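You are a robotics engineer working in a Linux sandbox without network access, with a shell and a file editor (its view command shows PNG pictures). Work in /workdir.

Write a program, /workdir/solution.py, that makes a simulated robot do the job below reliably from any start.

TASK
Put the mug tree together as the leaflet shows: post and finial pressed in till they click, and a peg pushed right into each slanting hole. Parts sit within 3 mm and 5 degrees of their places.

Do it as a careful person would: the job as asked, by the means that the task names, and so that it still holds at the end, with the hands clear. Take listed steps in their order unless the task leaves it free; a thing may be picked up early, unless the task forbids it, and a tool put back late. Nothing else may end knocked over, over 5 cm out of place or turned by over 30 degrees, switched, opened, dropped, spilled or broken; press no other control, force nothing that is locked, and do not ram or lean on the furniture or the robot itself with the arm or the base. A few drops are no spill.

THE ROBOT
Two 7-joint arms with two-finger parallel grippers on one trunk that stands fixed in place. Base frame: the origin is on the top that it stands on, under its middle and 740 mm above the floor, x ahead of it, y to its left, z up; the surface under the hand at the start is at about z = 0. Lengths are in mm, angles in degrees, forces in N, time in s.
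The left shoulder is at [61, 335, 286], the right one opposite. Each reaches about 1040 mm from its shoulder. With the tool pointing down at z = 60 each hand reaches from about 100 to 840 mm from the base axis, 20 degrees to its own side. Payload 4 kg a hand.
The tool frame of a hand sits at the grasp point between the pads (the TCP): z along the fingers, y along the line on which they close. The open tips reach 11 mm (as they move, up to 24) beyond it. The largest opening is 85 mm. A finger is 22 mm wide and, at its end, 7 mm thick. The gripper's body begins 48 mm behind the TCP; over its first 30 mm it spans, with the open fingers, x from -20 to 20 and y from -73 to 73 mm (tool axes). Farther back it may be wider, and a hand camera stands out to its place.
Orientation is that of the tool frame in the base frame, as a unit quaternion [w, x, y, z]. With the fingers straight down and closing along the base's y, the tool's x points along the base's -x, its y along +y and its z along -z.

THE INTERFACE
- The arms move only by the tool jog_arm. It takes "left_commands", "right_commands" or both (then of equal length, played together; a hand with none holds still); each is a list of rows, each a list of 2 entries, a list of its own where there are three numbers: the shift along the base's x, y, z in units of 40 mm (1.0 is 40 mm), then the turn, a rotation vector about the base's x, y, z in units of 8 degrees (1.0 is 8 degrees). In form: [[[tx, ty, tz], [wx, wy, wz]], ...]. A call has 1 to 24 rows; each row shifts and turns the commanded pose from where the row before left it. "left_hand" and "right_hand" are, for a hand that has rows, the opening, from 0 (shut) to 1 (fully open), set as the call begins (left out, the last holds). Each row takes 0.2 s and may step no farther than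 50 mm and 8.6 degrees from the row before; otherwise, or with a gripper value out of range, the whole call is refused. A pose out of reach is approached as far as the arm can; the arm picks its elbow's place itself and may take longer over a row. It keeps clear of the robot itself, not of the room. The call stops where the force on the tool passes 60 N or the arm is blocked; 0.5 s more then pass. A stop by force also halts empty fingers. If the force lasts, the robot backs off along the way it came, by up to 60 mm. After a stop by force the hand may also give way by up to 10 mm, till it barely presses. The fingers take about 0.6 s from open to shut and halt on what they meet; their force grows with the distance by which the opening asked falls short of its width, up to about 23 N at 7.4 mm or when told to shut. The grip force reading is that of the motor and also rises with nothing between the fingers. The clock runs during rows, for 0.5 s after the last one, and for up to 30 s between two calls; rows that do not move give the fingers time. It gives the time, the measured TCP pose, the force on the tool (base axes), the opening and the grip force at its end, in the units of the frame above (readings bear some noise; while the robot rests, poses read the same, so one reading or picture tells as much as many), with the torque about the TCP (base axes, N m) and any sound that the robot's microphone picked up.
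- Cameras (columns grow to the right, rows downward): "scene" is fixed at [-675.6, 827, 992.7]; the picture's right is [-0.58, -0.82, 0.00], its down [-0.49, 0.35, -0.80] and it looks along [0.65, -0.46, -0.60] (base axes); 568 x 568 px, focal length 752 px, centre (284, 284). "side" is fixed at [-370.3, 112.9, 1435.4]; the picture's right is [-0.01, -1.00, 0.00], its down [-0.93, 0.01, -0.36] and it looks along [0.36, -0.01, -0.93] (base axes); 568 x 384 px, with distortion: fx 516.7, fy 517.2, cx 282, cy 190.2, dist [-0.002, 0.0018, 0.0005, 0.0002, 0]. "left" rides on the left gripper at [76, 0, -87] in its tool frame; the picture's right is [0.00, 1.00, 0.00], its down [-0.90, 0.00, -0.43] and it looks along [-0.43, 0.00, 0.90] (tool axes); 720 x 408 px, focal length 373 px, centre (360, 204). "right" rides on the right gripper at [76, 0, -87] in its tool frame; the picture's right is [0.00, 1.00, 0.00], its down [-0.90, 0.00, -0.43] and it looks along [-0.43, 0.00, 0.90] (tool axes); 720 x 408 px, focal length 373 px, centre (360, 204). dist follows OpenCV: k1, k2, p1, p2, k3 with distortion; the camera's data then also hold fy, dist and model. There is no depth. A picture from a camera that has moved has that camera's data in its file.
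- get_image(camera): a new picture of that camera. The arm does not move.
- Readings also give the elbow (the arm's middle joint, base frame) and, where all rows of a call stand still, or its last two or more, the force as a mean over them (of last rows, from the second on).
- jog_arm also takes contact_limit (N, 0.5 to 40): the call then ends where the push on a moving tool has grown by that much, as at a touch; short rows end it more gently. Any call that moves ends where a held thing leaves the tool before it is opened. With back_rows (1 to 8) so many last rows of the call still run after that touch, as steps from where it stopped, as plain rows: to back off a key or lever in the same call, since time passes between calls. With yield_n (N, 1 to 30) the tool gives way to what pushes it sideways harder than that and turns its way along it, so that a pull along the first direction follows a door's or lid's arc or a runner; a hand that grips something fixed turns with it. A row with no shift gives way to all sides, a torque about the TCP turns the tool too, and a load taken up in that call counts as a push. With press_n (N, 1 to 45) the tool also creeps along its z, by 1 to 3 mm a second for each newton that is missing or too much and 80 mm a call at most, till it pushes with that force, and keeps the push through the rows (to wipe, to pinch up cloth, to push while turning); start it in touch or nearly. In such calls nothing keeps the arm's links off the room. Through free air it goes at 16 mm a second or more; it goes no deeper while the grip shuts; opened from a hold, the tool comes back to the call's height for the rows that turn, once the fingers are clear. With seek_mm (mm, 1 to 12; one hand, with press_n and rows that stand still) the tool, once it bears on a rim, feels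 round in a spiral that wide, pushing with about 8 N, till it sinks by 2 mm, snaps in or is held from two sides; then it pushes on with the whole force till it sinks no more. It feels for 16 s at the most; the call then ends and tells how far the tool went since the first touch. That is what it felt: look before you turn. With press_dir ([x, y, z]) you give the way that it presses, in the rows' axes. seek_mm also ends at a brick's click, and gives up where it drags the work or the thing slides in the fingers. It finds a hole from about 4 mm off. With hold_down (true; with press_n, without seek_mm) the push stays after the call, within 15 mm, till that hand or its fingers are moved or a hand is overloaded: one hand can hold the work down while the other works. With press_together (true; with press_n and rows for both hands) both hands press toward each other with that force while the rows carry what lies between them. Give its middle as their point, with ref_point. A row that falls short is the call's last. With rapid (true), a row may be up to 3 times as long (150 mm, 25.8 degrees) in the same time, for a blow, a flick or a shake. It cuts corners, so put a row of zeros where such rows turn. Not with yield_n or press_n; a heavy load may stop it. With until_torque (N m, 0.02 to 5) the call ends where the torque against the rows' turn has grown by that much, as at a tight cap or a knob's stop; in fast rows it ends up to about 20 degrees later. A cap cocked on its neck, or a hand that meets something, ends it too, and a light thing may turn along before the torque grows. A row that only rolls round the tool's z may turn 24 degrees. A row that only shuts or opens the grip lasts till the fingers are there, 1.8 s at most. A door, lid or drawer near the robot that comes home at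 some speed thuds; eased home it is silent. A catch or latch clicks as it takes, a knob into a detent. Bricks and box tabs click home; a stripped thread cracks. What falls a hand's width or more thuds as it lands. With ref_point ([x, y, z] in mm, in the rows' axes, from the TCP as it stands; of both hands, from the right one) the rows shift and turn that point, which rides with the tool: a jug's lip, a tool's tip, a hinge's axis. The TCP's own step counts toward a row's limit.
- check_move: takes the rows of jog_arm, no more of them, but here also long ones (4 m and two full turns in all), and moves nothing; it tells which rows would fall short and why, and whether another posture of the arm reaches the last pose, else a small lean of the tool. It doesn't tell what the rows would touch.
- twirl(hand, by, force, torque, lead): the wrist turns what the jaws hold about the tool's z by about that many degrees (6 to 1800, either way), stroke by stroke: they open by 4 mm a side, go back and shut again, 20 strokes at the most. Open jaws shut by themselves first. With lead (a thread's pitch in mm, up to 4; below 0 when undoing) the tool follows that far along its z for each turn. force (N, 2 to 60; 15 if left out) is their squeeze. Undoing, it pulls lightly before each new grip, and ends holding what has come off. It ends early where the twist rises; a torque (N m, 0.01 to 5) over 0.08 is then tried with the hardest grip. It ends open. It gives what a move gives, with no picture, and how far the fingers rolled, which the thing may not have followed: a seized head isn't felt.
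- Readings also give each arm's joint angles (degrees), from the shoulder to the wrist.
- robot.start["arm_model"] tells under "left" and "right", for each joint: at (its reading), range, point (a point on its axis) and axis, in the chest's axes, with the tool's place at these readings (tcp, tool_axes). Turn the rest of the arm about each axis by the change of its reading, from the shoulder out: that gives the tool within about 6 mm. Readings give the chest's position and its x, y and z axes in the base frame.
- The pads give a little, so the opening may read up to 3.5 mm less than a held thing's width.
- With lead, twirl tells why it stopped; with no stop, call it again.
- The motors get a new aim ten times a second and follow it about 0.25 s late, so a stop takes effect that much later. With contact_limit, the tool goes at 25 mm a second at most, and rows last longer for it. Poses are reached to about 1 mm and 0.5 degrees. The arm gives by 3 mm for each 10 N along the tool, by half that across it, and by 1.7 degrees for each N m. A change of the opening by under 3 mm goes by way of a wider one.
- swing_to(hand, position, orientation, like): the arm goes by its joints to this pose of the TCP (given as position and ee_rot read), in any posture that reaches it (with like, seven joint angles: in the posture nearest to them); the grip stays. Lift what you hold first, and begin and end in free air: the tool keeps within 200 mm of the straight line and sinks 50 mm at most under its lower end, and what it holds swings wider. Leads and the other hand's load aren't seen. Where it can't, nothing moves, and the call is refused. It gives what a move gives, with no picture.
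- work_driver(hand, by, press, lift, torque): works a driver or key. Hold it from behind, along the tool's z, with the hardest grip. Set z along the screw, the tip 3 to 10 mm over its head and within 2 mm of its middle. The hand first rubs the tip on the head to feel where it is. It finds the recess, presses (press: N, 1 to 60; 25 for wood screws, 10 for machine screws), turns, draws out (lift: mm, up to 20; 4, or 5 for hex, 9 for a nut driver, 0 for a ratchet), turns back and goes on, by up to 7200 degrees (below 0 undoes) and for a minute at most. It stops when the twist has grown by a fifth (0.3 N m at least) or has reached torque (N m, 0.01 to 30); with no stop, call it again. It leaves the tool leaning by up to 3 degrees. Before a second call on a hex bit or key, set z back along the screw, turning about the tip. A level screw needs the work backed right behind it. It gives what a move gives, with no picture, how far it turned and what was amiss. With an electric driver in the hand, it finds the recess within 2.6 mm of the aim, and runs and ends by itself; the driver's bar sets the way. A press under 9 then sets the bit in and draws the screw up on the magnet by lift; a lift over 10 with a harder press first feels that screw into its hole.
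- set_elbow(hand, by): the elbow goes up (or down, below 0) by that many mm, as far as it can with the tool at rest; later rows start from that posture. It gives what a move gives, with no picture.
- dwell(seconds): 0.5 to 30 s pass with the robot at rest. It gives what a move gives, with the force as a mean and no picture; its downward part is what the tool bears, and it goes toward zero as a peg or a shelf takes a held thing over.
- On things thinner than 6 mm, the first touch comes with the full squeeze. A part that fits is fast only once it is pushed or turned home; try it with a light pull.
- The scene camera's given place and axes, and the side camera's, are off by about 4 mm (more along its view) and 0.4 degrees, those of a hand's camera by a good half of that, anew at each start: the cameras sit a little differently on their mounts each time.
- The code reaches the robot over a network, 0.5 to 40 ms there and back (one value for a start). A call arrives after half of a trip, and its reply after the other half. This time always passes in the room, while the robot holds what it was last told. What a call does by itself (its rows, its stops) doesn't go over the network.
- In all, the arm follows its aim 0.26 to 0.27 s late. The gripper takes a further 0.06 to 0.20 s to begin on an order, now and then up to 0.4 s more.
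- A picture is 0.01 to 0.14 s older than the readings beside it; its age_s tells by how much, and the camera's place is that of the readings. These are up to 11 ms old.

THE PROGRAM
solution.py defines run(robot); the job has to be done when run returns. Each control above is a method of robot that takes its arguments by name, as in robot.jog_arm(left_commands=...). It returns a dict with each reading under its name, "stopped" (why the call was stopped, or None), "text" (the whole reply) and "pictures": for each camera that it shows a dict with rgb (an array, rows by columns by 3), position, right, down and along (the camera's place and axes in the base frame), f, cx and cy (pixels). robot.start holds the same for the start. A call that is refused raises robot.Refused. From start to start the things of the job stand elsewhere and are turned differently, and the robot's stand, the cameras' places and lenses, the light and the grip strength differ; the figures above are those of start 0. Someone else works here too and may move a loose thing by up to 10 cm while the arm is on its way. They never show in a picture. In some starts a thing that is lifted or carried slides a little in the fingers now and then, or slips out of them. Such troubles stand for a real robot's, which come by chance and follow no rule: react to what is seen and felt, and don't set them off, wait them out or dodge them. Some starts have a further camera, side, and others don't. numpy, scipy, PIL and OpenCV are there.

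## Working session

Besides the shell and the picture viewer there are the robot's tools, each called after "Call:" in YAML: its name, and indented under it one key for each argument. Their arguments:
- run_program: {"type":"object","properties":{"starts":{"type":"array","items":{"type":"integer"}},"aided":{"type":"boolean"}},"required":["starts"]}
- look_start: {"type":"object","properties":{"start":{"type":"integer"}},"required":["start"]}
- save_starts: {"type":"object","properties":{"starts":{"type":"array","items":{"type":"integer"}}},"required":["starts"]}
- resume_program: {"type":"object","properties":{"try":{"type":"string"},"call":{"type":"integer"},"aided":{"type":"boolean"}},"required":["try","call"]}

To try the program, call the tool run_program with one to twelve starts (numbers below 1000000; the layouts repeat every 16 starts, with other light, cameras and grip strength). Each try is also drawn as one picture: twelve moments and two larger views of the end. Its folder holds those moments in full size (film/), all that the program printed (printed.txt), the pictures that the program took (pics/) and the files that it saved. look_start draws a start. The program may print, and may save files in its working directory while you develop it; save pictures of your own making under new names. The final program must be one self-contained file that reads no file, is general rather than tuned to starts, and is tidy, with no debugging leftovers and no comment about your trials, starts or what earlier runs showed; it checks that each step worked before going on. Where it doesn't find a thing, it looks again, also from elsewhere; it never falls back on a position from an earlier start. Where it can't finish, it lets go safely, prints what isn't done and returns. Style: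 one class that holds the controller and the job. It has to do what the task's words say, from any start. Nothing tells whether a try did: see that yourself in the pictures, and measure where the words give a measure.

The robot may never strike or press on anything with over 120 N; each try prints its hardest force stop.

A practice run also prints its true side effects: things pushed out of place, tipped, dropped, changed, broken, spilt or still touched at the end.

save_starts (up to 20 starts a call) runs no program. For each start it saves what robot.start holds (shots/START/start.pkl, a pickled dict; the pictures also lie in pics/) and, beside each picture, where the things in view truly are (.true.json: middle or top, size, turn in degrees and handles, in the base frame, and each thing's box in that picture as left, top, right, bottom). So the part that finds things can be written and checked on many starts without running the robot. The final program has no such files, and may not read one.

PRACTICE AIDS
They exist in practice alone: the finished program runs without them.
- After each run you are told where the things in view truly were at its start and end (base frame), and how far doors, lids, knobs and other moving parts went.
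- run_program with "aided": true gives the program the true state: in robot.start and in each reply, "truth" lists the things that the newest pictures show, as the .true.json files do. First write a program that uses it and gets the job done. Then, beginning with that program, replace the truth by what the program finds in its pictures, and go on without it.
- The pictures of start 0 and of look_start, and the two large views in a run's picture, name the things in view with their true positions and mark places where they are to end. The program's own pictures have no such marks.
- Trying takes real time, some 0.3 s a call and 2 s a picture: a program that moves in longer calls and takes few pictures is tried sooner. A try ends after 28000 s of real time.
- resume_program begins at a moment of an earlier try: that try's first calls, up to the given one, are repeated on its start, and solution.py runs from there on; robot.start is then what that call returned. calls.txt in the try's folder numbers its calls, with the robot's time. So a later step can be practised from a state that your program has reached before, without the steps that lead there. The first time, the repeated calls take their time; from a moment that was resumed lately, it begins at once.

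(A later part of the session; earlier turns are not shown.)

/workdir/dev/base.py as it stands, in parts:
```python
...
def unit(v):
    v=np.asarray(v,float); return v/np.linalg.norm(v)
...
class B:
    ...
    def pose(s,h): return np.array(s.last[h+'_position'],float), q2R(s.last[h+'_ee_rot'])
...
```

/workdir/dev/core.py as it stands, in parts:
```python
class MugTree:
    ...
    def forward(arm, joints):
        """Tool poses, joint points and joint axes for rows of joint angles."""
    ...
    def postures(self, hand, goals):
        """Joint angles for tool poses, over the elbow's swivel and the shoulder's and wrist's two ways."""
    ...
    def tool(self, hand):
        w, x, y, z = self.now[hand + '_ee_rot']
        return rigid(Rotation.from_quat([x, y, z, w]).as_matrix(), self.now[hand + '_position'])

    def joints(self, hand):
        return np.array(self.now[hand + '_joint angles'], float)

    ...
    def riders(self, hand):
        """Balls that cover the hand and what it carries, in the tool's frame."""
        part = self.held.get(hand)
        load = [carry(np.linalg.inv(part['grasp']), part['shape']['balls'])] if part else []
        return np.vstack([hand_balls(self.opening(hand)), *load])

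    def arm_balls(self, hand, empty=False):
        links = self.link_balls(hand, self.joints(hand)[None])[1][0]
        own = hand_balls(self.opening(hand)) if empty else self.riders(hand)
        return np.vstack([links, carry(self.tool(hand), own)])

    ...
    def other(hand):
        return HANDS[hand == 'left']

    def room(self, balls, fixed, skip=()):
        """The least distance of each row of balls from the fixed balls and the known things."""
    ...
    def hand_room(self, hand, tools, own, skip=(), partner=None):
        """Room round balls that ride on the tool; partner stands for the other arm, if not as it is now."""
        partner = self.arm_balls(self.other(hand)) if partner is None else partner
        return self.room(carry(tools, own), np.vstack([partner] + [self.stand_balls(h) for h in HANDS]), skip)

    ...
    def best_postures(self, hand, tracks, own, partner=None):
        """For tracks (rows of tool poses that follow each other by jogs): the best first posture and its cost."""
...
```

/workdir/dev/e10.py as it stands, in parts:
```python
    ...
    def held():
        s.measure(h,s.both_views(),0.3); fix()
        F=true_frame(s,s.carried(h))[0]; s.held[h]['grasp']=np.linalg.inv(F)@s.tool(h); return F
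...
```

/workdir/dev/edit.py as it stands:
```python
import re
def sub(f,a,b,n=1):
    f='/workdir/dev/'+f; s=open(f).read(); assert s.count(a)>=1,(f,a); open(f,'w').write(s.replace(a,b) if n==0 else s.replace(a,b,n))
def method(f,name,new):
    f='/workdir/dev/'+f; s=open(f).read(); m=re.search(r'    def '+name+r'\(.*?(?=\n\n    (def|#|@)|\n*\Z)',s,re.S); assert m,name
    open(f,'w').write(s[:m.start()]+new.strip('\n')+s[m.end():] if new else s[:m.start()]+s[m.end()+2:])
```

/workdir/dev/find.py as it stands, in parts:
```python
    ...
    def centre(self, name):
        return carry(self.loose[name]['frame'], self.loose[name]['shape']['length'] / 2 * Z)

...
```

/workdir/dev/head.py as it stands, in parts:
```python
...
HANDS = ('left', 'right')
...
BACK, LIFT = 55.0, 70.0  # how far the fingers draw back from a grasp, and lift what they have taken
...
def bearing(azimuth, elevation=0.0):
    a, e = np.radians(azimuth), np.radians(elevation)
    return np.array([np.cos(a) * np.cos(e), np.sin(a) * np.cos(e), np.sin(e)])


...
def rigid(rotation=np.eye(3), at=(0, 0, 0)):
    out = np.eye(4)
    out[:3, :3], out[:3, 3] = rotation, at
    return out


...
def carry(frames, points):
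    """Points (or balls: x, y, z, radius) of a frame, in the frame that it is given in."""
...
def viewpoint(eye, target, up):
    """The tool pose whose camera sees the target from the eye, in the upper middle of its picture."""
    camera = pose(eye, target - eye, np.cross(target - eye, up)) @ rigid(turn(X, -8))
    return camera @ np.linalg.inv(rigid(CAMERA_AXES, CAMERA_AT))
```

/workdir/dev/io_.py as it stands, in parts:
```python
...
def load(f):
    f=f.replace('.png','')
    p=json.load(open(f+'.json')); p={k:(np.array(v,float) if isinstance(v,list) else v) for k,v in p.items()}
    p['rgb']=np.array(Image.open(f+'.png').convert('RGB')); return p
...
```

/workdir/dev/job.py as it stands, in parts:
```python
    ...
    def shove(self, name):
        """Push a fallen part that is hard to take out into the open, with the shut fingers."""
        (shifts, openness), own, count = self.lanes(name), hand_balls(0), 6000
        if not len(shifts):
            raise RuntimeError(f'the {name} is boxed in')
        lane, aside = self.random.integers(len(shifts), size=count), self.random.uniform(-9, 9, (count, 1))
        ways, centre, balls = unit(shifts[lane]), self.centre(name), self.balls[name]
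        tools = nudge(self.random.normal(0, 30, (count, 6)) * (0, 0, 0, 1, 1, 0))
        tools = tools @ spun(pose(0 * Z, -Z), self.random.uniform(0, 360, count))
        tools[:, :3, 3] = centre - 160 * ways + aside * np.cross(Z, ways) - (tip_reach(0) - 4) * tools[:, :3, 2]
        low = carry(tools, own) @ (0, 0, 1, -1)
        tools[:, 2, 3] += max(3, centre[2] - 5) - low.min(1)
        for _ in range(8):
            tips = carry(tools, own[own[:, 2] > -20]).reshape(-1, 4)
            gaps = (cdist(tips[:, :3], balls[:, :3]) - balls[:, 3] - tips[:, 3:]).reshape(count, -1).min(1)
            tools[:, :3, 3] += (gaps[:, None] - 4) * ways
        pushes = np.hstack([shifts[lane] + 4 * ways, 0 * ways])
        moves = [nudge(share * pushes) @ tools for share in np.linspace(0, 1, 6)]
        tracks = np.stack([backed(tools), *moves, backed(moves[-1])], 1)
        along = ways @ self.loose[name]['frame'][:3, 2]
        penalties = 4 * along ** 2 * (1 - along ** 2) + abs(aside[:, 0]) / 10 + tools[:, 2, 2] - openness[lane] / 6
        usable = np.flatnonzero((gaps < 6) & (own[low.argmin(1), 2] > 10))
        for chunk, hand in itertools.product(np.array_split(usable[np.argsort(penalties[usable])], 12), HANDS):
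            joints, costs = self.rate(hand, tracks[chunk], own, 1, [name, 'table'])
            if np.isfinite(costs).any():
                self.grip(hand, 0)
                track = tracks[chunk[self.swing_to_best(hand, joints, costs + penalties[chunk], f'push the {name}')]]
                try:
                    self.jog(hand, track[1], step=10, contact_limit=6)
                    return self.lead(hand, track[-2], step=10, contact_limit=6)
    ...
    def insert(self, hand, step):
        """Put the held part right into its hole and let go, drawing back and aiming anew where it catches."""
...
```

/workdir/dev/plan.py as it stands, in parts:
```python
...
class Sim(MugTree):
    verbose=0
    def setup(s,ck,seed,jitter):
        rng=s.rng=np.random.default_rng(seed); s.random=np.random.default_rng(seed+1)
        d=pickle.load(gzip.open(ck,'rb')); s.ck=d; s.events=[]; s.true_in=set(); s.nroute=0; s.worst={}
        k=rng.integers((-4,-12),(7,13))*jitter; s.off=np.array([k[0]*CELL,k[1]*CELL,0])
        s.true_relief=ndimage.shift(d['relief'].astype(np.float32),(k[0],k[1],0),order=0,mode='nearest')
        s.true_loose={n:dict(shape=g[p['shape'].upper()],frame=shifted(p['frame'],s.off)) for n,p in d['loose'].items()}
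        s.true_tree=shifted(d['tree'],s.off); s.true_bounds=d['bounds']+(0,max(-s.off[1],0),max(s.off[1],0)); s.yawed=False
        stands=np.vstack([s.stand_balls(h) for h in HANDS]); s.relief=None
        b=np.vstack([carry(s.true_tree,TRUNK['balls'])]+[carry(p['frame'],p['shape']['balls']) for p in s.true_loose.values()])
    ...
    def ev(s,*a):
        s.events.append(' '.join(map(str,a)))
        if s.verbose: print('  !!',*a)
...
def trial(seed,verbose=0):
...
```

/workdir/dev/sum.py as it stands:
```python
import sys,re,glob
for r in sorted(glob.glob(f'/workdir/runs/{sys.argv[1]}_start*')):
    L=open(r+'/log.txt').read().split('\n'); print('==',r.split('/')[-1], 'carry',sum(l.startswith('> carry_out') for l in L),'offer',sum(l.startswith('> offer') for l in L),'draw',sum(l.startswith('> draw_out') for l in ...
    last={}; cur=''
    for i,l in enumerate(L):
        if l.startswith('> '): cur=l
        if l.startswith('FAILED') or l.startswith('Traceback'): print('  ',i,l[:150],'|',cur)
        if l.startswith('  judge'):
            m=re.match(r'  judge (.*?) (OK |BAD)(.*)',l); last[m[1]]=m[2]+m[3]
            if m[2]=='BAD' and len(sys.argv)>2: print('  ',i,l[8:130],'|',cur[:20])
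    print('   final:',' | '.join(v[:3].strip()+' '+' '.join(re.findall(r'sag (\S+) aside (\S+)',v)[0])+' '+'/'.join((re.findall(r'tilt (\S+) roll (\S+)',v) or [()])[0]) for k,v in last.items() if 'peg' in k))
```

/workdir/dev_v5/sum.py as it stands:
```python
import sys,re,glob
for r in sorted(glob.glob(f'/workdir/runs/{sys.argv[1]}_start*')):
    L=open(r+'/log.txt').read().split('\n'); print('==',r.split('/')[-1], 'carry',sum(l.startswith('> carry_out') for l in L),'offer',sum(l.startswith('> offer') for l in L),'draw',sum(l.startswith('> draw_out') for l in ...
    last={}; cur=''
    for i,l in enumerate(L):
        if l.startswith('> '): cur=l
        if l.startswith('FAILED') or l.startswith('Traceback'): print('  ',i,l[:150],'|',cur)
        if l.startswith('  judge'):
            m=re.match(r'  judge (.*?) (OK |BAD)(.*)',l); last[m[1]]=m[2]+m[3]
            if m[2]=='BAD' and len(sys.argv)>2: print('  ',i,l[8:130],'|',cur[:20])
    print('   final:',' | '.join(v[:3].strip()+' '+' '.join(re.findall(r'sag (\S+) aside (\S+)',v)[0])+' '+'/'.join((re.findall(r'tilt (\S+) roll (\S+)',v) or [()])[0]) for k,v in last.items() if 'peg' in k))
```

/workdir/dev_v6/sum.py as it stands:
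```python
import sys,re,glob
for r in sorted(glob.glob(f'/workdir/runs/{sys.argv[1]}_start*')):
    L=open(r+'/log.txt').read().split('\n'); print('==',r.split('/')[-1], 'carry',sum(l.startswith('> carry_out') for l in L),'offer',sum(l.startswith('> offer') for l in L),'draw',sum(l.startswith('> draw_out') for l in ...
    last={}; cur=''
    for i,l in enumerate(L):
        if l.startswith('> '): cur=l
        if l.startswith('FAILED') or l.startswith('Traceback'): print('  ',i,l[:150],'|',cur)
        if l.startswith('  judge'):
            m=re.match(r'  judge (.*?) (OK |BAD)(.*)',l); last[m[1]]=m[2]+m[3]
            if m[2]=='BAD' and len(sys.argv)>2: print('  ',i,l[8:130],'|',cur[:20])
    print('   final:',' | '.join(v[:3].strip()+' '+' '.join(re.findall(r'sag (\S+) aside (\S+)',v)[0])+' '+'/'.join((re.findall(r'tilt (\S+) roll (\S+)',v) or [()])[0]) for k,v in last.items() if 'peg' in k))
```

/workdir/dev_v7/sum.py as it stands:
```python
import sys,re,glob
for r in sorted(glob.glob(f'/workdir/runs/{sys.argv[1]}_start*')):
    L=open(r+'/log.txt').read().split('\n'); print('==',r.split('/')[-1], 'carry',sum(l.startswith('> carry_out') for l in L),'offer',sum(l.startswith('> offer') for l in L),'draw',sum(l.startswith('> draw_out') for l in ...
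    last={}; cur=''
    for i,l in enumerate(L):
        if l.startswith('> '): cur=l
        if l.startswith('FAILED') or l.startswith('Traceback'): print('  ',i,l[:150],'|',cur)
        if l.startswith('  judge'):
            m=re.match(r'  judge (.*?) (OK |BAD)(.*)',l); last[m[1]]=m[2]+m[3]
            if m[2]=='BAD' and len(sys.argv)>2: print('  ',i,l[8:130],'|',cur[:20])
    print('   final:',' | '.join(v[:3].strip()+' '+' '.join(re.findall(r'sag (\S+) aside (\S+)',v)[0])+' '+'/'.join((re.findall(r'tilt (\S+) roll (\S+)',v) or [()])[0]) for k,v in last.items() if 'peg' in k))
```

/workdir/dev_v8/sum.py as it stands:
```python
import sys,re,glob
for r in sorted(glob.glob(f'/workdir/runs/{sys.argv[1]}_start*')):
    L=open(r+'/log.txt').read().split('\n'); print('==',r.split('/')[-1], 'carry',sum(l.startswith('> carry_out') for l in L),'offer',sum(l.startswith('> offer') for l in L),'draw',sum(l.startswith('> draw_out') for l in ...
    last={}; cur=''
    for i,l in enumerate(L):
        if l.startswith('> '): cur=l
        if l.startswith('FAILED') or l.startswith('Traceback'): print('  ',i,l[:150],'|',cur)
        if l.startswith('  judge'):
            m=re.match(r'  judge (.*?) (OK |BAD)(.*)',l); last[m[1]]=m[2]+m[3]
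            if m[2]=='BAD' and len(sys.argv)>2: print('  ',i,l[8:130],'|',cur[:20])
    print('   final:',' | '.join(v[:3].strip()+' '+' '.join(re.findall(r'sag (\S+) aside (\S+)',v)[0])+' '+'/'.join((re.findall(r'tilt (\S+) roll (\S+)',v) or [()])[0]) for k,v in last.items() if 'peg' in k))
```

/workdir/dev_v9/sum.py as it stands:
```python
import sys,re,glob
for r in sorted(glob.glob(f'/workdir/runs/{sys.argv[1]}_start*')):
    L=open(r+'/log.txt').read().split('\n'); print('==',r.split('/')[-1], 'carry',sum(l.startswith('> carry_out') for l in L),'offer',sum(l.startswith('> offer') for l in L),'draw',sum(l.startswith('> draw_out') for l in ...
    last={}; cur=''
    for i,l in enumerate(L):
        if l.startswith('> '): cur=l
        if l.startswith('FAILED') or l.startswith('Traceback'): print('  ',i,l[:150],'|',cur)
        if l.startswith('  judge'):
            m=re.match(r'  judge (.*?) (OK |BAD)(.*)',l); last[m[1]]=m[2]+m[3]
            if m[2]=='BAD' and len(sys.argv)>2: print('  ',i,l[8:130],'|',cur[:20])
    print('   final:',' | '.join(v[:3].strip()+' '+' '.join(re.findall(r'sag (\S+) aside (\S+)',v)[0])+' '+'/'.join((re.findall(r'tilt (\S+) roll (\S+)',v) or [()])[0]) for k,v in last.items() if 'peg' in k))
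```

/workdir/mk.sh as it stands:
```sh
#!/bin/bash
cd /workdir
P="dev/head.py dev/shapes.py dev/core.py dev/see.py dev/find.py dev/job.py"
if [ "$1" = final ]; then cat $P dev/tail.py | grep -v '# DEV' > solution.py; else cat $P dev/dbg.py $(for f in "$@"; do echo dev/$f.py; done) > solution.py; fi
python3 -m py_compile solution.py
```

View /workdir/v/a.jpg

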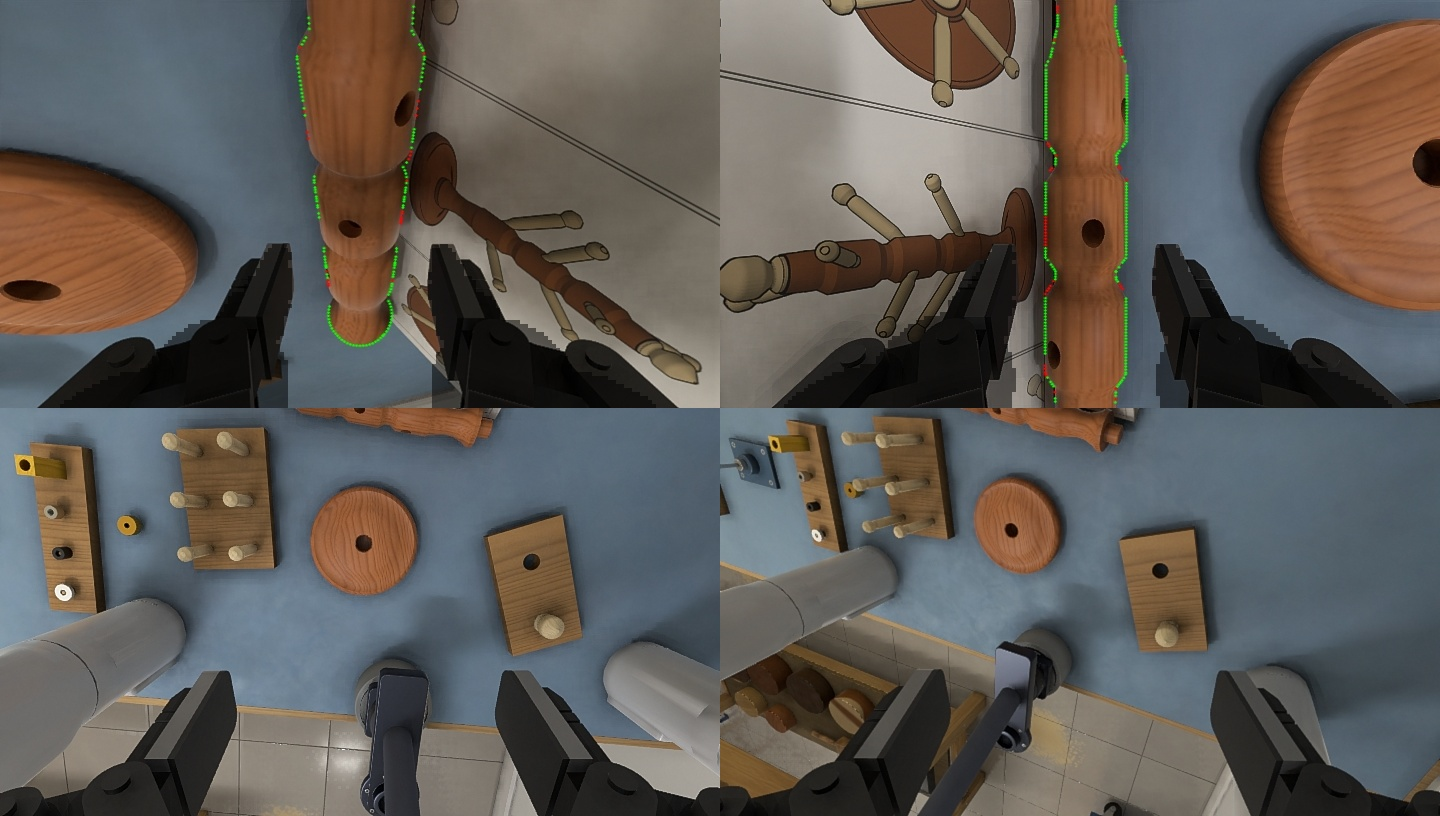

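```bash
cd /workdir; python3 - <<'E'
import json,gzip,pickle,numpy as np,glob
d=json.load(open('shots/3/pics/000_scene.true.json'))
T=d if isinstance(d,list) else [v for v in d.values() if isinstance(v,list)][0]
for t in T:
    if 'leaf' in t['name'] or 'post' in t['name']: print(t)
np.set_printoptions(linewidth=220,precision=1,suppress=True)
fs=['runs/043_start115/ck%d.gz'%k for k in (40,85,125,165,207)]+['cks/3.gz']+[sorted(glob.glob(r+'/ck*.gz'),key=lambda s:int(s.split('ck')[-1][:-3]))[0] for r in sorted(glob.glob('runs/03[4-9]*')+glob.glob('runs/040*')) if int(r.split('start')[1])%16==3 and glob.glob(r+'/ck*.gz')]
xs=np.arange(-100,750,5.);ys=np.arange(-1150,1150,5.)
sel=(ys>=-120)&(ys<=340)&(ys%20==0)
print(' '*28,ys[sel])
for f in fs:
    d=pickle.load(gzip.open(f)); L=d.get('leaflets')
    if L is None: continue
    print(f.ljust(28),xs[(L>0).argmax(0)][sel]-5)
E
```

```text
{'name': 'mug tree post', 'centre': [350.0, 48.0, 20.0], 'size': [44.0, 44.0, 240.0], 'yaw': 175.0, 'tilt': 91, 'foot_top_z': [-5.0, 46.0], 'box': [326, 275, 444, 368]}
{'name': 'leaflet', 'centre': [447.0, 570.0, 133.0], 'size': [420.0, 193.0, 265.0], 'yaw': -90.0, 'tilt': 0, 'foot_top_z': [0.0, 265.0], 'box': [126, 21, 313, 242]}
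{'name': 'leaflet', 'centre': [471.0, 119.0, 133.0], 'size': [420.0, 193.0, 265.0], 'yaw': -96.0, 'tilt': 0, 'foot_top_z': [0.0, 265.0], 'box': [278, 84, 548, 370]}
{'name': 'post board', 'centre': [165.0, -163.0, 9.0], 'size': [90.0, 160.0, 18.0], 'yaw': -68.0, 'tilt': 0, 'foot_top_z': [0.0, 18.0], 'box': [364, 417, 466, 550]}
                             [-120. -100.  -80.  -60.  -40.  -20.    0.   20.   40.   60.   80.  100.  120.  140.  160.  180.  200.  220.  240.  260.  280.  300.  320.  340.]
runs/043_start115/ck40.gz    [735. 735. 360. 360. 360. 365. 365. 365. 370. 375. 375. 375. 375. 375. 375. 375. 375. 375. 375. 375. 375. 375. 375. 375.]
runs/043_start115/ck85.gz    [735. 735. 360. 360. 360. 365. 365. 365. 370. 375. 375. 375. 375. 375. 375. 375. 380. 380. 380. 380. 380. 380. 380. 380.]
runs/043_start115/ck125.gz   [735. 735. 360. 360. 360. 365. 365. 365. 365. 375. 375. 375. 375. 375. 375. 375. 380. 380. 380. 380. 380. 380. 380. 380.]
runs/043_start115/ck165.gz   [735. 735. 360. 355. 360. 360. 360. 365. 365. 365. 370. 370. 370. 375. 375. 380. 380. 385. 385. 385. 385. 385. 385. 385.]
runs/043_start115/ck207.gz   [735. 735. 360. 355. 360. 360. 360. 365. 365. 370. 370. 375. 375. 375. 380. 380. 380. 385. 385. 385. 385. 385. 385. 385.]
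cks/3.gz                     [-105. -105.  380.  360.  365.  370.  370.  370.  380.  385.  385.  385.  385.  385.  385.  385.  385.  385.  385.  385.  385.  385.  385.  385.]
runs/034_start3/ck37.gz      [-105. -105. -105. -105. -105. -105. -105. -105. -105. -105. -105. -105. -105. -105. -105. -105. -105. -105. -105. -105. -105. -105.  390.  390.]
runs/036_start51/ck219.gz    [-105. -105.  370.  360.  360.  365.  365.  370.  370.  375.  375.  375.  375.  375.  375.  380.  385.  385.  385.  390.  390.  395.  395.  395.]
runs/037_start67/ck41.gz     [-105.  520.  355.  360.  360.  360.  365.  365.  370.  375.  375.  375.  375.  375.  375.  375.  375.  375.  375.  375.  375.  375.  375.  375.]
runs/038_start83/ck39.gz     [735. 480. 365. 355. 355. 360. 360. 365. 365. 370. 370. 370. 370. 370. 370. 375. 375. 375. 375. 375. 375. 375. 375. 375.]
runs/038_start99/ck39.gz     [735. 510. 355. 350. 355. 355. 355. 360. 360. 360. 360. 365. 365. 365. 370. 375. 380. 380. 380. 380. 380. 380. 380. 380.]
```

```bash
cd /workdir; python3 - <<'E'
import sys; sys.path.insert(0,'/workdir/dev')
from edit import *
sub('job.py',"""        ways, centre, balls = unit(shifts[lane]), self.centre(name), self.balls[name]
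""","""        ways, centre, balls = unit(shifts[lane]), self.centre(name), self.balls[name]
        run_up = 2 + balls[:, 3].max() / 3
""")
sub('job.py',"(gaps[:, None] - 4) * ways","(gaps[:, None] - run_up) * ways")
sub('job.py',"shifts[lane] + 4 * ways","shifts[lane] + run_up * ways")
sub('job.py',"(gaps < 6)","(gaps < run_up + 2)")
sub('plan.py',"    verbose=0\n","""    verbose=0; wcost=0; angles=[]
    def lay_down(s,hand):
        p=s.held[hand]; super().lay_down(hand); F=s.tool(hand)@rigid(at=BACK*Z)@np.linalg.inv(p['grasp']); c=carry(F,p['shape']['length']/2*Z); c[2]=p['shape']['profile'][1].max()
        s.true_loose[p['name']]=dict(shape=p['shape'],frame=pose(c,F[:3,2]*(1,1,0),Z)@rigid(at=-p['shape']['length']/2*Z)); s.ev('laid',p['name'],c.round())
""")
E
./mk.sh ck; cp dev/{head,shapes,core,see,find,job}.py /tmp/snap; cd dev; (SRC=/tmp/snap nohup python3 plan.py 21 64 > /tmp/plan_a.txt 2>&1 &) ; (SRC=/tmp/snap nohup python3 plan.py 64 110 > /tmp/plan_b.txt 2>&1 &)
```

```text
(no output)
```

Call:
run_program:
  starts: [112,113,114,103,104,106,109,110]

```text
start 112: the program ran to its end; ended at 665 s after 411 calls; force stops 0; side effects: none; picture: runs/044_start112/film.png
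truly, at the start (base frame, mm): mug tree foot middle [175.0, 17.0, 11.0], turned 95.0 degrees; maple peg middle [3.0, 221.0, 45.0], turned -81.0 degrees; maple peg middle [11.0, 167.0, 45.0], turned -81.0 degrees; maple peg middle [57.0, 229.0, 45.0], turned -81.0 degrees; maple peg middle [65.0, 176.0, 45.0], turned -81.0 degrees; maple peg middle [111.0, 238.0, 45.0], turned -81.0 degrees; maple peg middle [120.0, 184.0, 45.0], turned -81.0 degrees; mug tree post middle [232.0, -262.0, 120.0], turned 161.0 degrees; maple finial middle [0.0, -144.0, 24.0], turned -46.0 degrees; leaflet middle [427.0, -17.0, 133.0], turned -83.0 degrees; leaflet middle [447.0, 570.0, 133.0], turned -90.0 degrees; yellow pen blank middle [255.0, 420.0, 40.0], turned -90.0 degrees; end bushing middle [207.0, 420.0, 27.0], turned -90.0 degrees; post board middle [128.0, -130.0, 9.0], turned -90.0 degrees; right peg board middle [183.0, 420.0, 20.0], turned -90.0 degrees; black spacer middle [159.0, 420.0, 25.0], turned -90.0 degrees
truly, at the end (base frame, mm): mug tree foot middle [173.0, 13.0, 11.0], turned 94.0 degrees; maple peg middle [168.0, -29.0, 165.0], turned -145.0 degrees; maple peg middle [138.0, 38.0, 219.0], turned -125.0 degrees; maple peg middle [207.0, -12.0, 219.0], turned 70.0 degrees; maple peg middle [178.0, 56.0, 165.0], turned -171.0 degrees; maple peg middle [134.0, -4.0, 111.0], turned -50.0 degrees; maple peg middle [212.0, 30.0, 111.0], turned -156.0 degrees; mug tree post middle [173.0, 13.0, 126.0], turned -156.0 degrees; maple finial middle [173.0, 13.0, 260.0], turned 53.0 degrees; yellow pen blank middle [255.0, 420.0, 40.0], turned -90.0 degrees; leaflet middle [447.0, 570.0, 133.0], turned -90.0 degrees; end bushing middle [207.0, 420.0, 27.0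], turned -90.0 degrees; black spacer middle [159.0, 420.0, 25.0], turned -90.0 degrees; nylon washer middle [111.0, 420.0, 29.0], turned -90.0 degrees; right peg board middle [183.0, 420.0, 20.0], turned -90.0 degrees; purple pen blank middle [255.0, 720.0, 44.0], turned -90.0 degrees
The mug tree is put together.

start 113: the program ran to its end; ended at 678 s after 406 calls; force stops 0; side effects: none; picture: runs/044_start113/film.png
truly, at the start (base frame, mm): mug tree foot middle [238.0, 18.0, 11.0], turned 88.0 degrees; maple peg middle [-2.0, 160.0, 45.0], turned -80.0 degrees; maple peg middle [7.0, 107.0, 45.0], turned -80.0 degrees; maple peg middle [52.0, 170.0, 45.0], turned -80.0 degrees; maple peg middle [61.0, 117.0, 45.0], turned -80.0 degrees; maple peg middle [106.0, 179.0, 45.0], turned -80.0 degrees; maple peg middle [115.0, 126.0, 45.0], turned -80.0 degrees; mug tree post middle [249.0, -107.0, 120.0], turned 127.0 degrees; maple finial middle [17.0, -127.0, 32.0], turned -86.0 degrees; leaflet middle [446.0, -40.0, 133.0], turned -84.0 degrees; leaflet middle [447.0, 570.0, 133.0], turned -90.0 degrees; yellow pen blank middle [255.0, 420.0, 40.0], turned -90.0 degrees; end bushing middle [207.0, 420.0, 27.0], turned -90.0 degrees; right peg board middle [183.0, 420.0, 20.0], turned -90.0 degrees; knurled mandrel nut middle [198.0, 345.0, 8.0], turned -90.0 degrees; purple pen blank middle [255.0, 720.0, 44.0], turned -90.0 degrees
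truly, at the end (base frame, mm): mug tree foot middle [240.0, 18.0, 11.0], turned 68.0 degrees; maple peg middle [204.0, -5.0, 219.0], turned -41.0 degrees; maple peg middle [277.0, 40.0, 219.0], turned 104.0 degrees; maple peg middle [203.0, 38.0, 165.0], turned -119.0 degrees; maple peg middle [278.0, -3.0, 165.0], turned 151.0 degrees; maple peg middle [238.0, 60.0, 111.0], turned -136.0 degrees; maple peg middle [242.0, -25.0, 111.0], turned -15.0 degrees; mug tree post middle [240.0, 18.0, 126.0], turned 92.0 degrees; maple finial middle [240.0, 18.0, 260.0], turned -99.0 degrees; leaflet middle [447.0, 570.0, 133.0], turned -90.0 degrees; yellow pen blank middle [255.0, 420.0, 40.0], turned -90.0 degrees; end bushing middle [207.0, 420.0, 27.0], turned -90.0 degrees; black spacer middle [159.0, 420.0, 25.0], turned -90.0 degrees; right peg board middle [183.0, 420.0, 20.0], turned -90.0 degrees
The mug tree is put together.

start 114: the program ran to its end; ended at 638 s after 376 calls; force stops 0; side effects: none; picture: runs/044_start114/film.png
truly, at the start (base frame, mm): mug tree foot middle [172.0, 40.0, 11.0], turned -71.0 degrees; maple peg middle [158.0, 284.0, 45.0], turned -98.0 degrees; maple peg middle [150.0, 230.0, 45.0], turned -98.0 degrees; maple peg middle [212.0, 276.0, 45.0], turned -98.0 degrees; maple peg middle [205.0, 223.0, 45.0], turned -98.0 degrees; maple peg middle [267.0, 268.0, 45.0], turned -98.0 degrees; maple peg middle [259.0, 215.0, 45.0], turned -98.0 degrees; mug tree post middle [269.0, -228.0, 120.0], turned -71.0 degrees; maple finial middle [33.0, -187.0, 32.0], turned -64.0 degrees; leaflet middle [447.0, 570.0, 133.0], turned -90.0 degrees; leaflet middle [491.0, 38.0, 133.0], turned -79.0 degrees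; yellow pen blank middle [255.0, 420.0, 40.0], turned -90.0 degrees; end bushing middle [207.0, 420.0, 27.0], turned -90.0 degrees; right peg board middle [183.0, 420.0, 20.0], turned -90.0 degrees; black spacer middle [159.0, 420.0, 25.0], turned -90.0 degrees; knurled mandrel nut middle [198.0, 345.0, 8.0], turned -90.0 degrees
truly, at the end (base frame, mm): mug tree foot middle [172.0, 40.0, 11.0], turned -70.0 degrees; maple peg middle [175.0, -3.0, 219.0], turned 4.0 degrees; maple peg middle [133.0, 58.0, 111.0], turned 23.0 degrees; maple peg middle [168.0, 83.0, 219.0], turned -86.0 degrees; maple peg middle [137.0, 16.0, 165.0], turned -55.0 degrees; maple peg middle [207.0, 64.0, 165.0], turned 166.0 degrees; maple peg middle [211.0, 23.0, 111.0], turned 64.0 degrees; mug tree post middle [172.0, 40.0, 126.0], turned -25.0 degrees; maple finial middle [172.0, 40.0, 260.0], turned -45.0 degrees; leaflet middle [447.0, 570.0, 133.0], turned -90.0 degrees; yellow pen blank middle [255.0, 420.0, 40.0], turned -90.0 degrees; end bushing middle [207.0, 420.0, 27.0], turned -90.0 degrees; black spacer middle [159.0, 420.0, 25.0], turned -90.0 degrees
The mug tree is put together.

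start 103: the program ran to its end; ended at 600 s after 375 calls; force stops 0; side effects: none; picture: runs/044_start103/film.png
truly, at the start (base frame, mm): mug tree foot middle [223.0, 22.0, 11.0], turned 92.0 degrees; maple peg middle [143.0, 245.0, 45.0], turned -107.0 degrees; maple peg middle [127.0, 193.0, 45.0], turned -107.0 degrees; maple peg middle [195.0, 230.0, 45.0], turned -107.0 degrees; maple peg middle [180.0, 178.0, 45.0], turned -107.0 degrees; maple peg middle [248.0, 214.0, 45.0], turned -107.0 degrees; maple peg middle [233.0, 162.0, 45.0], turned -107.0 degrees; mug tree post middle [239.0, -106.0, 120.0], turned -92.0 degrees; maple finial middle [181.0, -219.0, 24.0], turned 99.0 degrees; leaflet middle [472.0, -40.0, 133.0], turned -81.0 degrees; yellow pen blank middle [255.0, 420.0, 40.0], turned -90.0 degrees; leaflet middle [447.0, 570.0, 133.0], turned -90.0 degrees; end bushing middle [207.0, 420.0, 27.0], turned -90.0 degrees; knurled mandrel nut middle [198.0, 345.0, 8.0], turned -90.0 degrees; right peg board middle [183.0, 420.0, 20.0], turned -90.0 degrees; dowel board middle [188.0, 204.0, 9.0], turned -107.0 degrees
truly, at the end (base frame, mm): mug tree foot middle [226.0, 21.0, 11.0], turned 92.0 degrees; maple peg middle [254.0, -11.0, 165.0], turned -152.0 degrees; maple peg middle [267.0, 32.0, 219.0], turned 15.0 degrees; maple peg middle [196.0, 53.0, 165.0], turned -153.0 degrees; maple peg middle [184.0, 11.0, 219.0], turned -94.0 degrees; maple peg middle [214.0, -20.0, 111.0], turned 80.0 degrees; maple peg middle [238.0, 62.0, 111.0], turned -154.0 degrees; mug tree post middle [226.0, 21.0, 126.0], turned -107.0 degrees; maple finial middle [226.0, 21.0, 260.0], turned 127.0 degrees; leaflet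 middle [447.0, 570.0, 133.0], turned -90.0 degrees; yellow pen blank middle [255.0, 420.0, 40.0], turned -90.0 degrees; end bushing middle [207.0, 420.0, 27.0], turned -90.0 degrees; black spacer middle [159.0, 420.0, 25.0], turned -90.0 degrees; purple pen blank middle [255.0, 720.0, 44.0], turned -90.0 degrees; right peg board middle [183.0, 420.0, 20.0], turned -90.0 degrees
The mug tree is put together.

start 104: the program ran to its end; ended at 694 s after 421 calls; force stops 0; side effects: none; picture: runs/044_start104/film.png
truly, at the start (base frame, mm): mug tree foot middle [161.0, 31.0, 11.0], turned 0.0 degrees; maple peg middle [86.0, 206.0, 45.0], turned -79.0 degrees; maple peg middle [96.0, 153.0, 45.0], turned -79.0 degrees; maple peg middle [140.0, 216.0, 45.0], turned -79.0 degrees; maple peg middle [150.0, 163.0, 45.0], turned -79.0 degrees; maple peg middle [194.0, 226.0, 45.0], turned -79.0 degrees; maple peg middle [204.0, 173.0, 45.0], turned -79.0 degrees; mug tree post middle [151.0, -205.0, 120.0], turned -62.0 degrees; maple finial middle [82.0, -226.0, 24.0], turned -148.0 degrees; leaflet middle [447.0, 570.0, 133.0], turned -90.0 degrees; leaflet middle [438.0, 23.0, 133.0], turned -91.0 degrees; yellow pen blank middle [255.0, 420.0, 40.0], turned -90.0 degrees; right peg board middle [183.0, 420.0, 20.0], turned -90.0 degrees; knurled mandrel nut middle [198.0, 345.0, 8.0], turned -90.0 degrees; purple pen blank middle [255.0, 720.0, 44.0], turned -90.0 degrees; left peg board middle [183.0, 720.0, 20.0], turned -90.0 degrees
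truly, at the end (base frame, mm): mug tree foot middle [162.0, 31.0, 11.0], turned 10.0 degrees; maple peg middle [196.0, 5.0, 165.0], turned 53.0 degrees; maple peg middle [127.0, 56.0, 165.0], turned -127.0 degrees; maple peg middle [122.0, 14.0, 219.0], turned -86.0 degrees; maple peg middle [201.0, 48.0, 219.0], turned -49.0 degrees; maple peg middle [157.0, -12.0, 111.0], turned -6.0 degrees; maple peg middle [167.0, 73.0, 111.0], turned -50.0 degrees; mug tree post middle [162.0, 31.0, 126.0], turned -97.0 degrees; maple finial middle [162.0, 31.0, 260.0], turned -140.0 degrees; yellow pen blank middle [255.0, 420.0, 40.0], turned -90.0 degrees; leaflet middle [447.0, 570.0, 133.0], turned -90.0 degrees; right peg board middle [183.0, 420.0, 20.0], turned -90.0 degrees; purple pen blank middle [255.0, 720.0, 44.0], turned -90.0 degrees
The mug tree is put together.

start 106: the program ran to its end; ended at 673 s after 397 calls; force stops 0; side effects: none; picture: runs/044_start106/film.png
truly, at the start (base frame, mm): mug tree foot middle [254.0, 19.0, 11.0], turned -17.0 degrees; maple peg middle [99.0, 217.0, 45.0], turned -88.0 degrees; maple peg middle [100.0, 163.0, 45.0], turned -88.0 degrees; maple peg middle [154.0, 218.0, 45.0], turned -88.0 degrees; maple peg middle [155.0, 164.0, 45.0], turned -88.0 degrees; maple peg middle [209.0, 220.0, 45.0], turned -88.0 degrees; maple peg middle [210.0, 166.0, 45.0], turned -88.0 degrees; mug tree post middle [303.0, -148.0, 120.0], turned -96.0 degrees; maple finial middle [134.0, -267.0, 24.0], turned -9.0 degrees; leaflet middle [447.0, 570.0, 133.0], turned -90.0 degrees; leaflet middle [489.0, 68.0, 133.0], turned -101.0 degrees; yellow pen blank middle [255.0, 420.0, 40.0], turned -90.0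 degrees; end bushing middle [207.0, 420.0, 27.0], turned -90.0 degrees; knurled mandrel nut middle [198.0, 345.0, 8.0], turned -90.0 degrees; right peg board middle [183.0, 420.0, 20.0], turned -90.0 degrees; black spacer middle [159.0, 420.0, 25.0], turned -90.0 degrees
truly, at the end (base frame, mm): mug tree foot middle [255.0, 17.0, 11.0], turned -17.0 degrees; maple peg middle [222.0, -10.0, 219.0], turned -7.0 degrees; maple peg middle [262.0, -25.0, 111.0], turned -7.0 degrees; maple peg middle [289.0, 44.0, 219.0], turned 128.0 degrees; maple peg middle [215.0, 33.0, 165.0], turned -20.0 degrees; maple peg middle [248.0, 60.0, 111.0], turned -155.0 degrees; maple peg middle [295.0, 2.0, 165.0], turned -70.0 degrees; mug tree post middle [255.0, 17.0, 126.0], turned -81.0 degrees; maple finial middle [255.0, 17.0, 260.0], turned 14.0 degrees; leaflet middle [447.0, 570.0, 133.0], turned -90.0 degrees; yellow pen blank middle [255.0, 420.0, 40.0], turned -90.0 degrees; end bushing middle [207.0, 420.0, 27.0], turned -90.0 degrees; black spacer middle [159.0, 420.0, 25.0], turned -90.0 degrees; right peg board middle [183.0, 420.0, 20.0], turned -90.0 degrees
The mug tree is put together.

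start 109: the program ran to its end; ended at 629 s after 392 calls; force stops 0; side effects: none; picture: runs/044_start109/film.png
truly, at the start (base frame, mm): mug tree foot middle [171.0, 25.0, 11.0], turned 51.0 degrees; maple peg middle [183.0, 283.0, 45.0], turned -111.0 degrees; maple peg middle [164.0, 233.0, 45.0], turned -111.0 degrees; maple peg middle [234.0, 264.0, 45.0], turned -111.0 degrees; maple peg middle [215.0, 213.0, 45.0], turned -111.0 degrees; maple peg middle [286.0, 244.0, 45.0], turned -111.0 degrees; maple peg middle [266.0, 194.0, 45.0], turned -111.0 degrees; mug tree post middle [278.0, -158.0, 120.0], turned -16.0 degrees; maple finial middle [54.0, -138.0, 32.0], turned -97.0 degrees; leaflet middle [447.0, 570.0, 133.0], turned -90.0 degrees; leaflet middle [473.0, 60.0, 133.0], turned -100.0 degrees; purple pen blank middle [255.0, 720.0, 44.0], turned -90.0 degrees; yellow pen blank middle [255.0, 420.0, 40.0], turned -90.0 degrees; dowel board middle [225.0, 238.0, 9.0], turned -111.0 degrees; end bushing middle [207.0, 420.0, 27.0], turned -90.0 degrees; left peg board middle [183.0, 720.0, 20.0], turned -90.0 degrees
truly, at the end (base frame, mm): mug tree foot middle [171.0, 26.0, 11.0], turned 91.0 degrees; maple peg middle [178.0, -16.0, 219.0], turned 9.0 degrees; maple peg middle [131.0, 42.0, 111.0], turned 26.0 degrees; maple peg middle [165.0, 68.0, 219.0], turned -129.0 degrees; maple peg middle [138.0, -1.0, 165.0], turned -35.0 degrees; maple peg middle [205.0, 52.0, 165.0], turned 146.0 degrees; maple peg middle [212.0, 12.0, 111.0], turned 52.0 degrees; mug tree post middle [171.0, 26.0, 126.0], turned -21.0 degrees; maple finial middle [171.0, 26.0, 260.0], turned -75.0 degrees; leaflet middle [447.0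, 570.0, 133.0], turned -90.0 degrees; yellow pen blank middle [255.0, 420.0, 40.0], turned -90.0 degrees; end bushing middle [207.0, 420.0, 27.0], turned -90.0 degrees; black spacer middle [159.0, 420.0, 25.0], turned -90.0 degrees; purple pen blank middle [255.0, 720.0, 44.0], turned -90.0 degrees
The mug tree is put together.

start 110: the program ran to its end; ended at 630 s after 393 calls; force stops 0; side effects: none; picture: runs/044_start110/film.png
truly, at the start (base frame, mm): mug tree foot middle [158.0, 12.0, 11.0], turned 73.0 degrees; maple peg middle [136.0, 263.0, 45.0], turned -94.0 degrees; maple peg middle [132.0, 209.0, 45.0], turned -94.0 degrees; maple peg middle [191.0, 259.0, 45.0], turned -94.0 degrees; maple peg middle [187.0, 205.0, 45.0], turned -94.0 degrees; maple peg middle [245.0, 255.0, 45.0], turned -94.0 degrees; maple peg middle [241.0, 201.0, 45.0], turned -94.0 degrees; mug tree post middle [183.0, -170.0, 122.0], turned -93.0 degrees; maple finial middle [103.0, -166.0, 32.0], turned -93.0 degrees; leaflet middle [442.0, 64.0, 133.0], turned -94.0 degrees; leaflet middle [397.0, 570.0, 133.0], turned -90.0 degrees; dowel board middle [189.0, 232.0, 9.0], turned -94.0 degrees; post board middle [148.0, -168.0, 9.0], turned -93.0 degrees; yellow pen blank middle [205.0, 420.0, 40.0], turned -90.0 degrees; purple pen blank middle [205.0, 720.0, 44.0], turned -90.0 degrees; knurled mandrel nut middle [148.0, 345.0, 8.0], turned -90.0 degrees
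truly, at the end (base frame, mm): mug tree foot middle [158.0, 12.0, 11.0], turned 153.0 degrees; maple peg middle [157.0, 54.0, 219.0], turned -137.0 degrees; maple peg middle [159.0, -31.0, 219.0], turned -15.0 degrees; maple peg middle [194.0, 34.0, 165.0], turned 138.0 degrees; maple peg middle [121.0, -10.0, 165.0], turned -44.0 degrees; maple peg middle [195.0, -8.0, 111.0], turned 44.0 degrees; maple peg middle [120.0, 32.0, 111.0], turned -76.0 degrees; mug tree post middle [158.0, 12.0, 126.0], turned -29.0 degrees; maple finial middle [158.0, 12.0, 260.0], turned -77.0 degrees; leaflet middle [397.0, 570.0, 133.0], turned -90.0 degrees; yellow pen blank middle [205.0, 420.0, 40.0], turned -90.0 degrees
The mug tree is put together.
```

```bash
cd /workdir; cp -r dev dev_v10; python3 dev/sum.py 044 v | cut -c1-220; cat /tmp/plan_a.txt /tmp/plan_b.txt | wc -l;  cat /tmp/plan_a.txt /tmp/plan_b.txt | grep 'FAIL\|Looking\|Trace\|Error\|limit\|near' | cut -c1-480
```

```text
== 044_start103 carry 8 offer 8 draw 0 survey 1 inspect 3 [' 783.1720576286316 40.814468902 []']
   final: OK 3.44 -0.22  | OK 3.48 -1.29  | OK 3.55 +0.08  | OK 3.63 +2.49  | OK 3.53 -0.31  | OK 3.42 -0.63 
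== 044_start104 carry 8 offer 8 draw 0 survey 1 inspect 4 [' 896.3303170204163 41.793918908 []']
   final: OK 3.49 +0.34  | OK 3.38 -0.83  | OK 3.49 -0.32  | OK 3.31 -0.08  | OK 3.56 +0.46  | OK 3.33 -0.42 
== 044_start106 carry 8 offer 8 draw 0 survey 1 inspect 3 [' 874.2929859161377 42.015512063 []']
   final: OK 3.66 -0.66  | OK 3.49 -0.41  | OK 3.39 +0.97  | OK 3.37 +0.24  | OK 3.30 +1.36  | OK 3.40 -0.94 
== 044_start109 carry 8 offer 8 draw 0 survey 1 inspect 4 [' 824.4063441753387 42.465378431 []']
   final: OK 3.52 -2.39  | OK 3.38 +0.66  | OK 3.55 +0.27  | OK 3.49 +0.44  | OK 3.60 +1.07  | OK 3.43 -0.11 
== 044_start110 carry 8 offer 8 draw 0 survey 1 inspect 4 [' 847.677850484848 42.290688977 []']
   final: OK 3.58 -0.19  | OK 3.44 -0.33  | OK 3.74 +0.97  | OK 3.40 +0.50  | OK 3.35 -0.12  | OK 3.35 +0.11 
== 044_start112 carry 8 offer 9 draw 1 survey 1 inspect 3 [' 873.3232533931732 55.302506921 []']
   final: OK 3.39 -0.10  | OK 3.50 -0.17  | OK 3.41 +1.10  | OK 3.37 +0.82  | OK 3.43 -1.60  | OK 3.30 +0.02 
== 044_start113 carry 8 offer 8 draw 0 survey 1 inspect 4 [' 872.598911523819 42.795429494 []']
   final: OK 3.58 -0.54  | OK 3.40 -0.70  | OK 3.32 +0.32  | OK 3.21 +0.06  | OK 3.41 +0.16  | OK 3.36 -0.16 
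== 044_start114 carry 8 offer 8 draw 0 survey 1 inspect 3 [' 827.5840594768524 40.253794051 []']
   final: OK 3.55 -0.66  | OK 3.46 +0.02  | OK 3.39 +1.58  | OK 3.38 +0.30  | OK 3.61 -0.66  | OK 3.44 +0.27 
65
  21 L 5 tree [276.  12.] OK   swings 165 turns 0 cpu 20 route 3s [(89, 8), (1, 0), (0, 0)] watch 52 2.8 ['Looking again, since the left arm finds no way to put in the post.'] ['NOWAY left put in the post post 0', 'laid post 0 [271. 140.  22.]'] 75/70 85/88 88/85 72/85 43/64 84/86 69/86 87/87 76/76 39/82
  38 L 6 tree [152.  65.] OK   swings 150 turns 1 cpu 40 route 14s [(87, 61), (1, 10), (0, 0)] watch 37 2.4  ['turn 1 [40. -0.]', 'near take the finial 22'] 90/82 59/82 69/85 61/88 76/90 59/88 69/88 90/83 46/70 68/80
  90 L10 tree [269. -11.] OK   swings 129 turns 1 cpu 25 route 7s [(73, 59), (1, 0), (0, 0)] watch 87 2.7  ['turn 1 [-0.  0.]', 'near put in the upper peg 2 13'] 75/70 89/88 83/82 58/89 41/79 59/88 90/83 46/70
  95 L15 tree [ 184. -417.] FAIL swings 317 turns 1 cpu 51 route 5s [(219, 6), (2, 0), (0, 0)] watch 0 4.3 ['Looking again, since the left arm finds no way to watch from the side.', 'Looking again, since the left arm finds no way to watch from the side.', 'Looking again, since the left arm finds no way to watch from the side.', 'Looking again, since the left arm finds no way to watch from the side.'] ['turn 1 [40. -0.]', 'NOWAY left watch from the side upper peg 2 0', 'NOWAY 
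```

View /workdir/runs/044_start110/film.png

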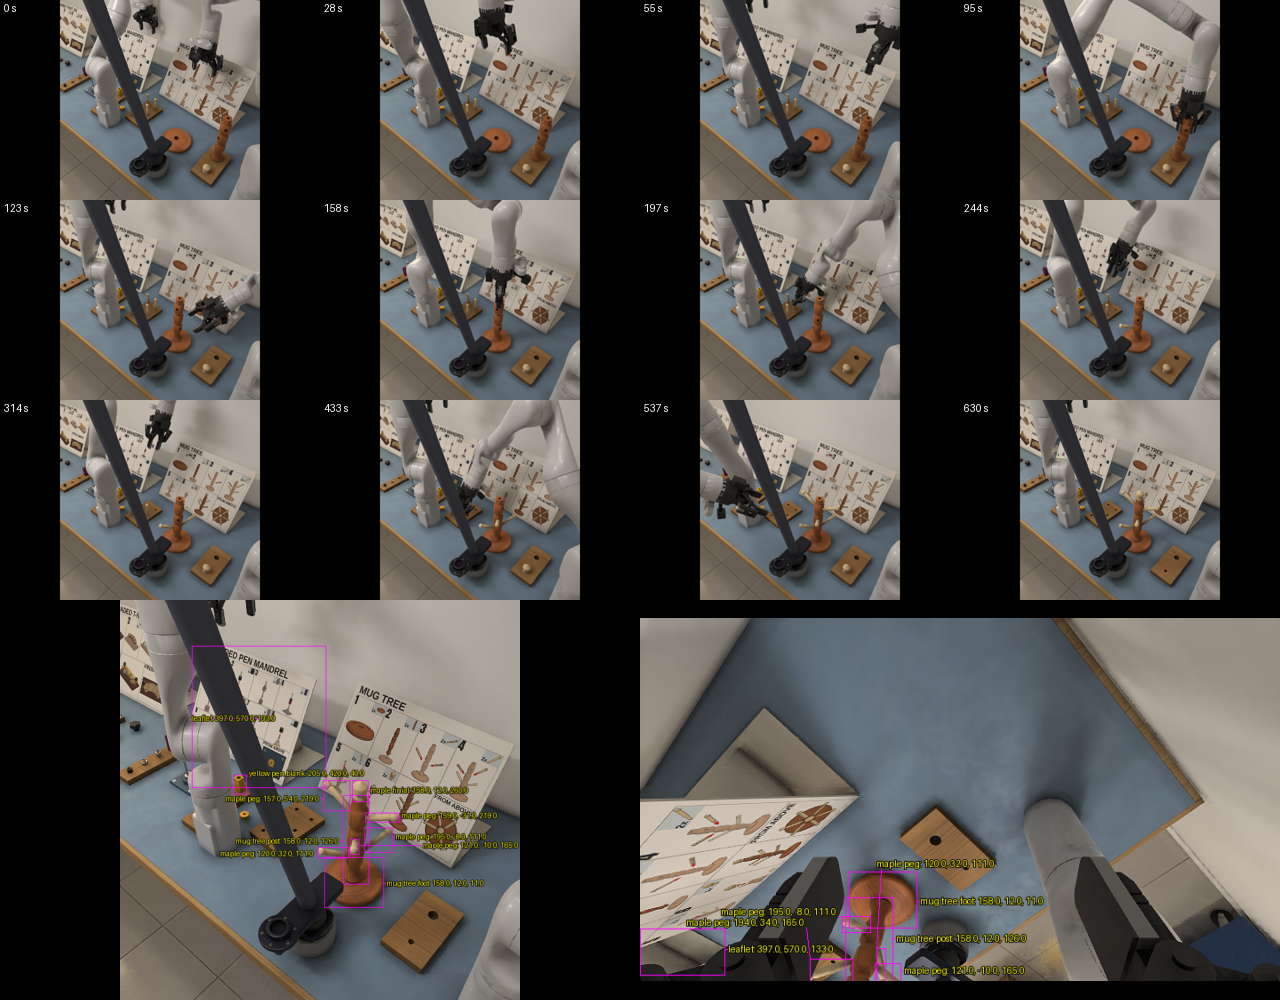

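```bash
cd /workdir/dev; cat > t60.py <<'E'
from plan import *
import plan
orig=Sim.watch
def watch(s,hand,target,axis,distance,views,sweep=np.zeros((0,4))):
    try: return orig(s,hand,target,axis,distance,views,sweep)
    except RuntimeError:
        o=s.other(hand)
        print('FAIL',s.step,'target',target.round(),'axis',axis.round(2),'tool',s.tool(o)[:3,3].round(),s.tool(o)[:3,2].round(2),'q',s.joints(o).round(),'elbow',s.forward(s.arms[o],s.joints(o)[None])[1][0,[1,3,5]].round())
        ways=np.array([bearing(a,r) for a in range(0,360,15) for r in (8,20,33,46,60)])
        sights=np.insert(target+np.linspace(25,distance,16)[:,None]*ways[:,None],3,0,2)
        for name,sw in (('sweep',sweep),('none',sweep[:0])):
            partner=np.vstack([s.arm_balls(o,empty=True),sw])
            ok=s.room(sights,np.vstack([partner,*map(s.stand_balls,HANDS)]),[])>8
            out=np.full(len(ways),'.')
            for k in np.flatnonzero(ok):
                w=ways[k]; T=np.array([viewpoint(target+(distance+e)*w,target,up) for e in (0,70,160,280) for up in (Z,-Z,np.cross(Z,w),np.cross(w,Z))])
                r=s.hand_room(hand,T,s.riders(hand),(),partner)>15
                out[k]='h' if not r.any() else 'k' if not len(s.postures(hand,T[r])[0]) else 'l' if np.isinf(s.best_postures(hand,T[r][:,None],s.riders(hand),partner)[1]).all() else 'O'
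            print(name); print('\n'.join(''.join(r) for r in out.reshape(24,5).T[::-1]))
        sys.exit()
Sim.watch=watch
trial(int(sys.argv[1]))
E
python3 t60.py 95 & python3 t60.py 15 > /tmp/o15; wait; cat /tmp/o15
```

```text
(no output)
```

```bash
cd /workdir/dev; sed -i "s/^orig=Sim.watch/import functools; print=functools.partial(print,file=sys.stderr)\norig=Sim.watch/" t60.py; python3 t60.py 95 & python3 t60.py 15 2> /tmp/o15; wait; cat /tmp/o15
```

```text
FAIL middle peg 2 target [ 247. -445.  166.] axis [0.49 0.66 0.57] tool [ 287. -391.  212.] [-0.36 -0.27 -0.89] q [   4.   14.    0.  117.   15.   73. -126.] elbow [[  60. -335.  286.]
 [ 162. -329.  694.]
 [ 399. -308.  488.]]
sweep
.........hhkk......kkkkk
..........lkk......kkkkk
...........lk......kkkkk
...........lk......kkkk.
...hhl.....lk......kkkh.
none
kk....OOOhkkk......kkkkk
k.....OOOOlkk......kkkkk
hh....OOO..lk......kkkkk
hhh...OOO..lk......kkkkh
h.hhllOOh..lk......kkkhhFAIL upper peg 2 target [ 242. -382.  220.] axis [0.38 0.73 0.57] tool [ 281. -349.  283.] [-0.45 -0.1  -0.89] q [   2.   11.    0.  106.    5.   91. -102.] elbow [[  60. -335.  286.]
 [ 141. -333.  698.]
 [ 422. -317.  557.]]
sweep
...........kkkkkkkkk....
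.............kkk..kkk...
.............kk....kkkkh
h............k.....kkkhh
h............k.....kkkhh
none
......OOOOOkkkkkkkkkk...
h......OOO..kkkk..kkkkkk
h......OOO...kk....kkkkk
hh.....OOO...k.....kkkkh
hh.....OOh...k.....kkkhh
```

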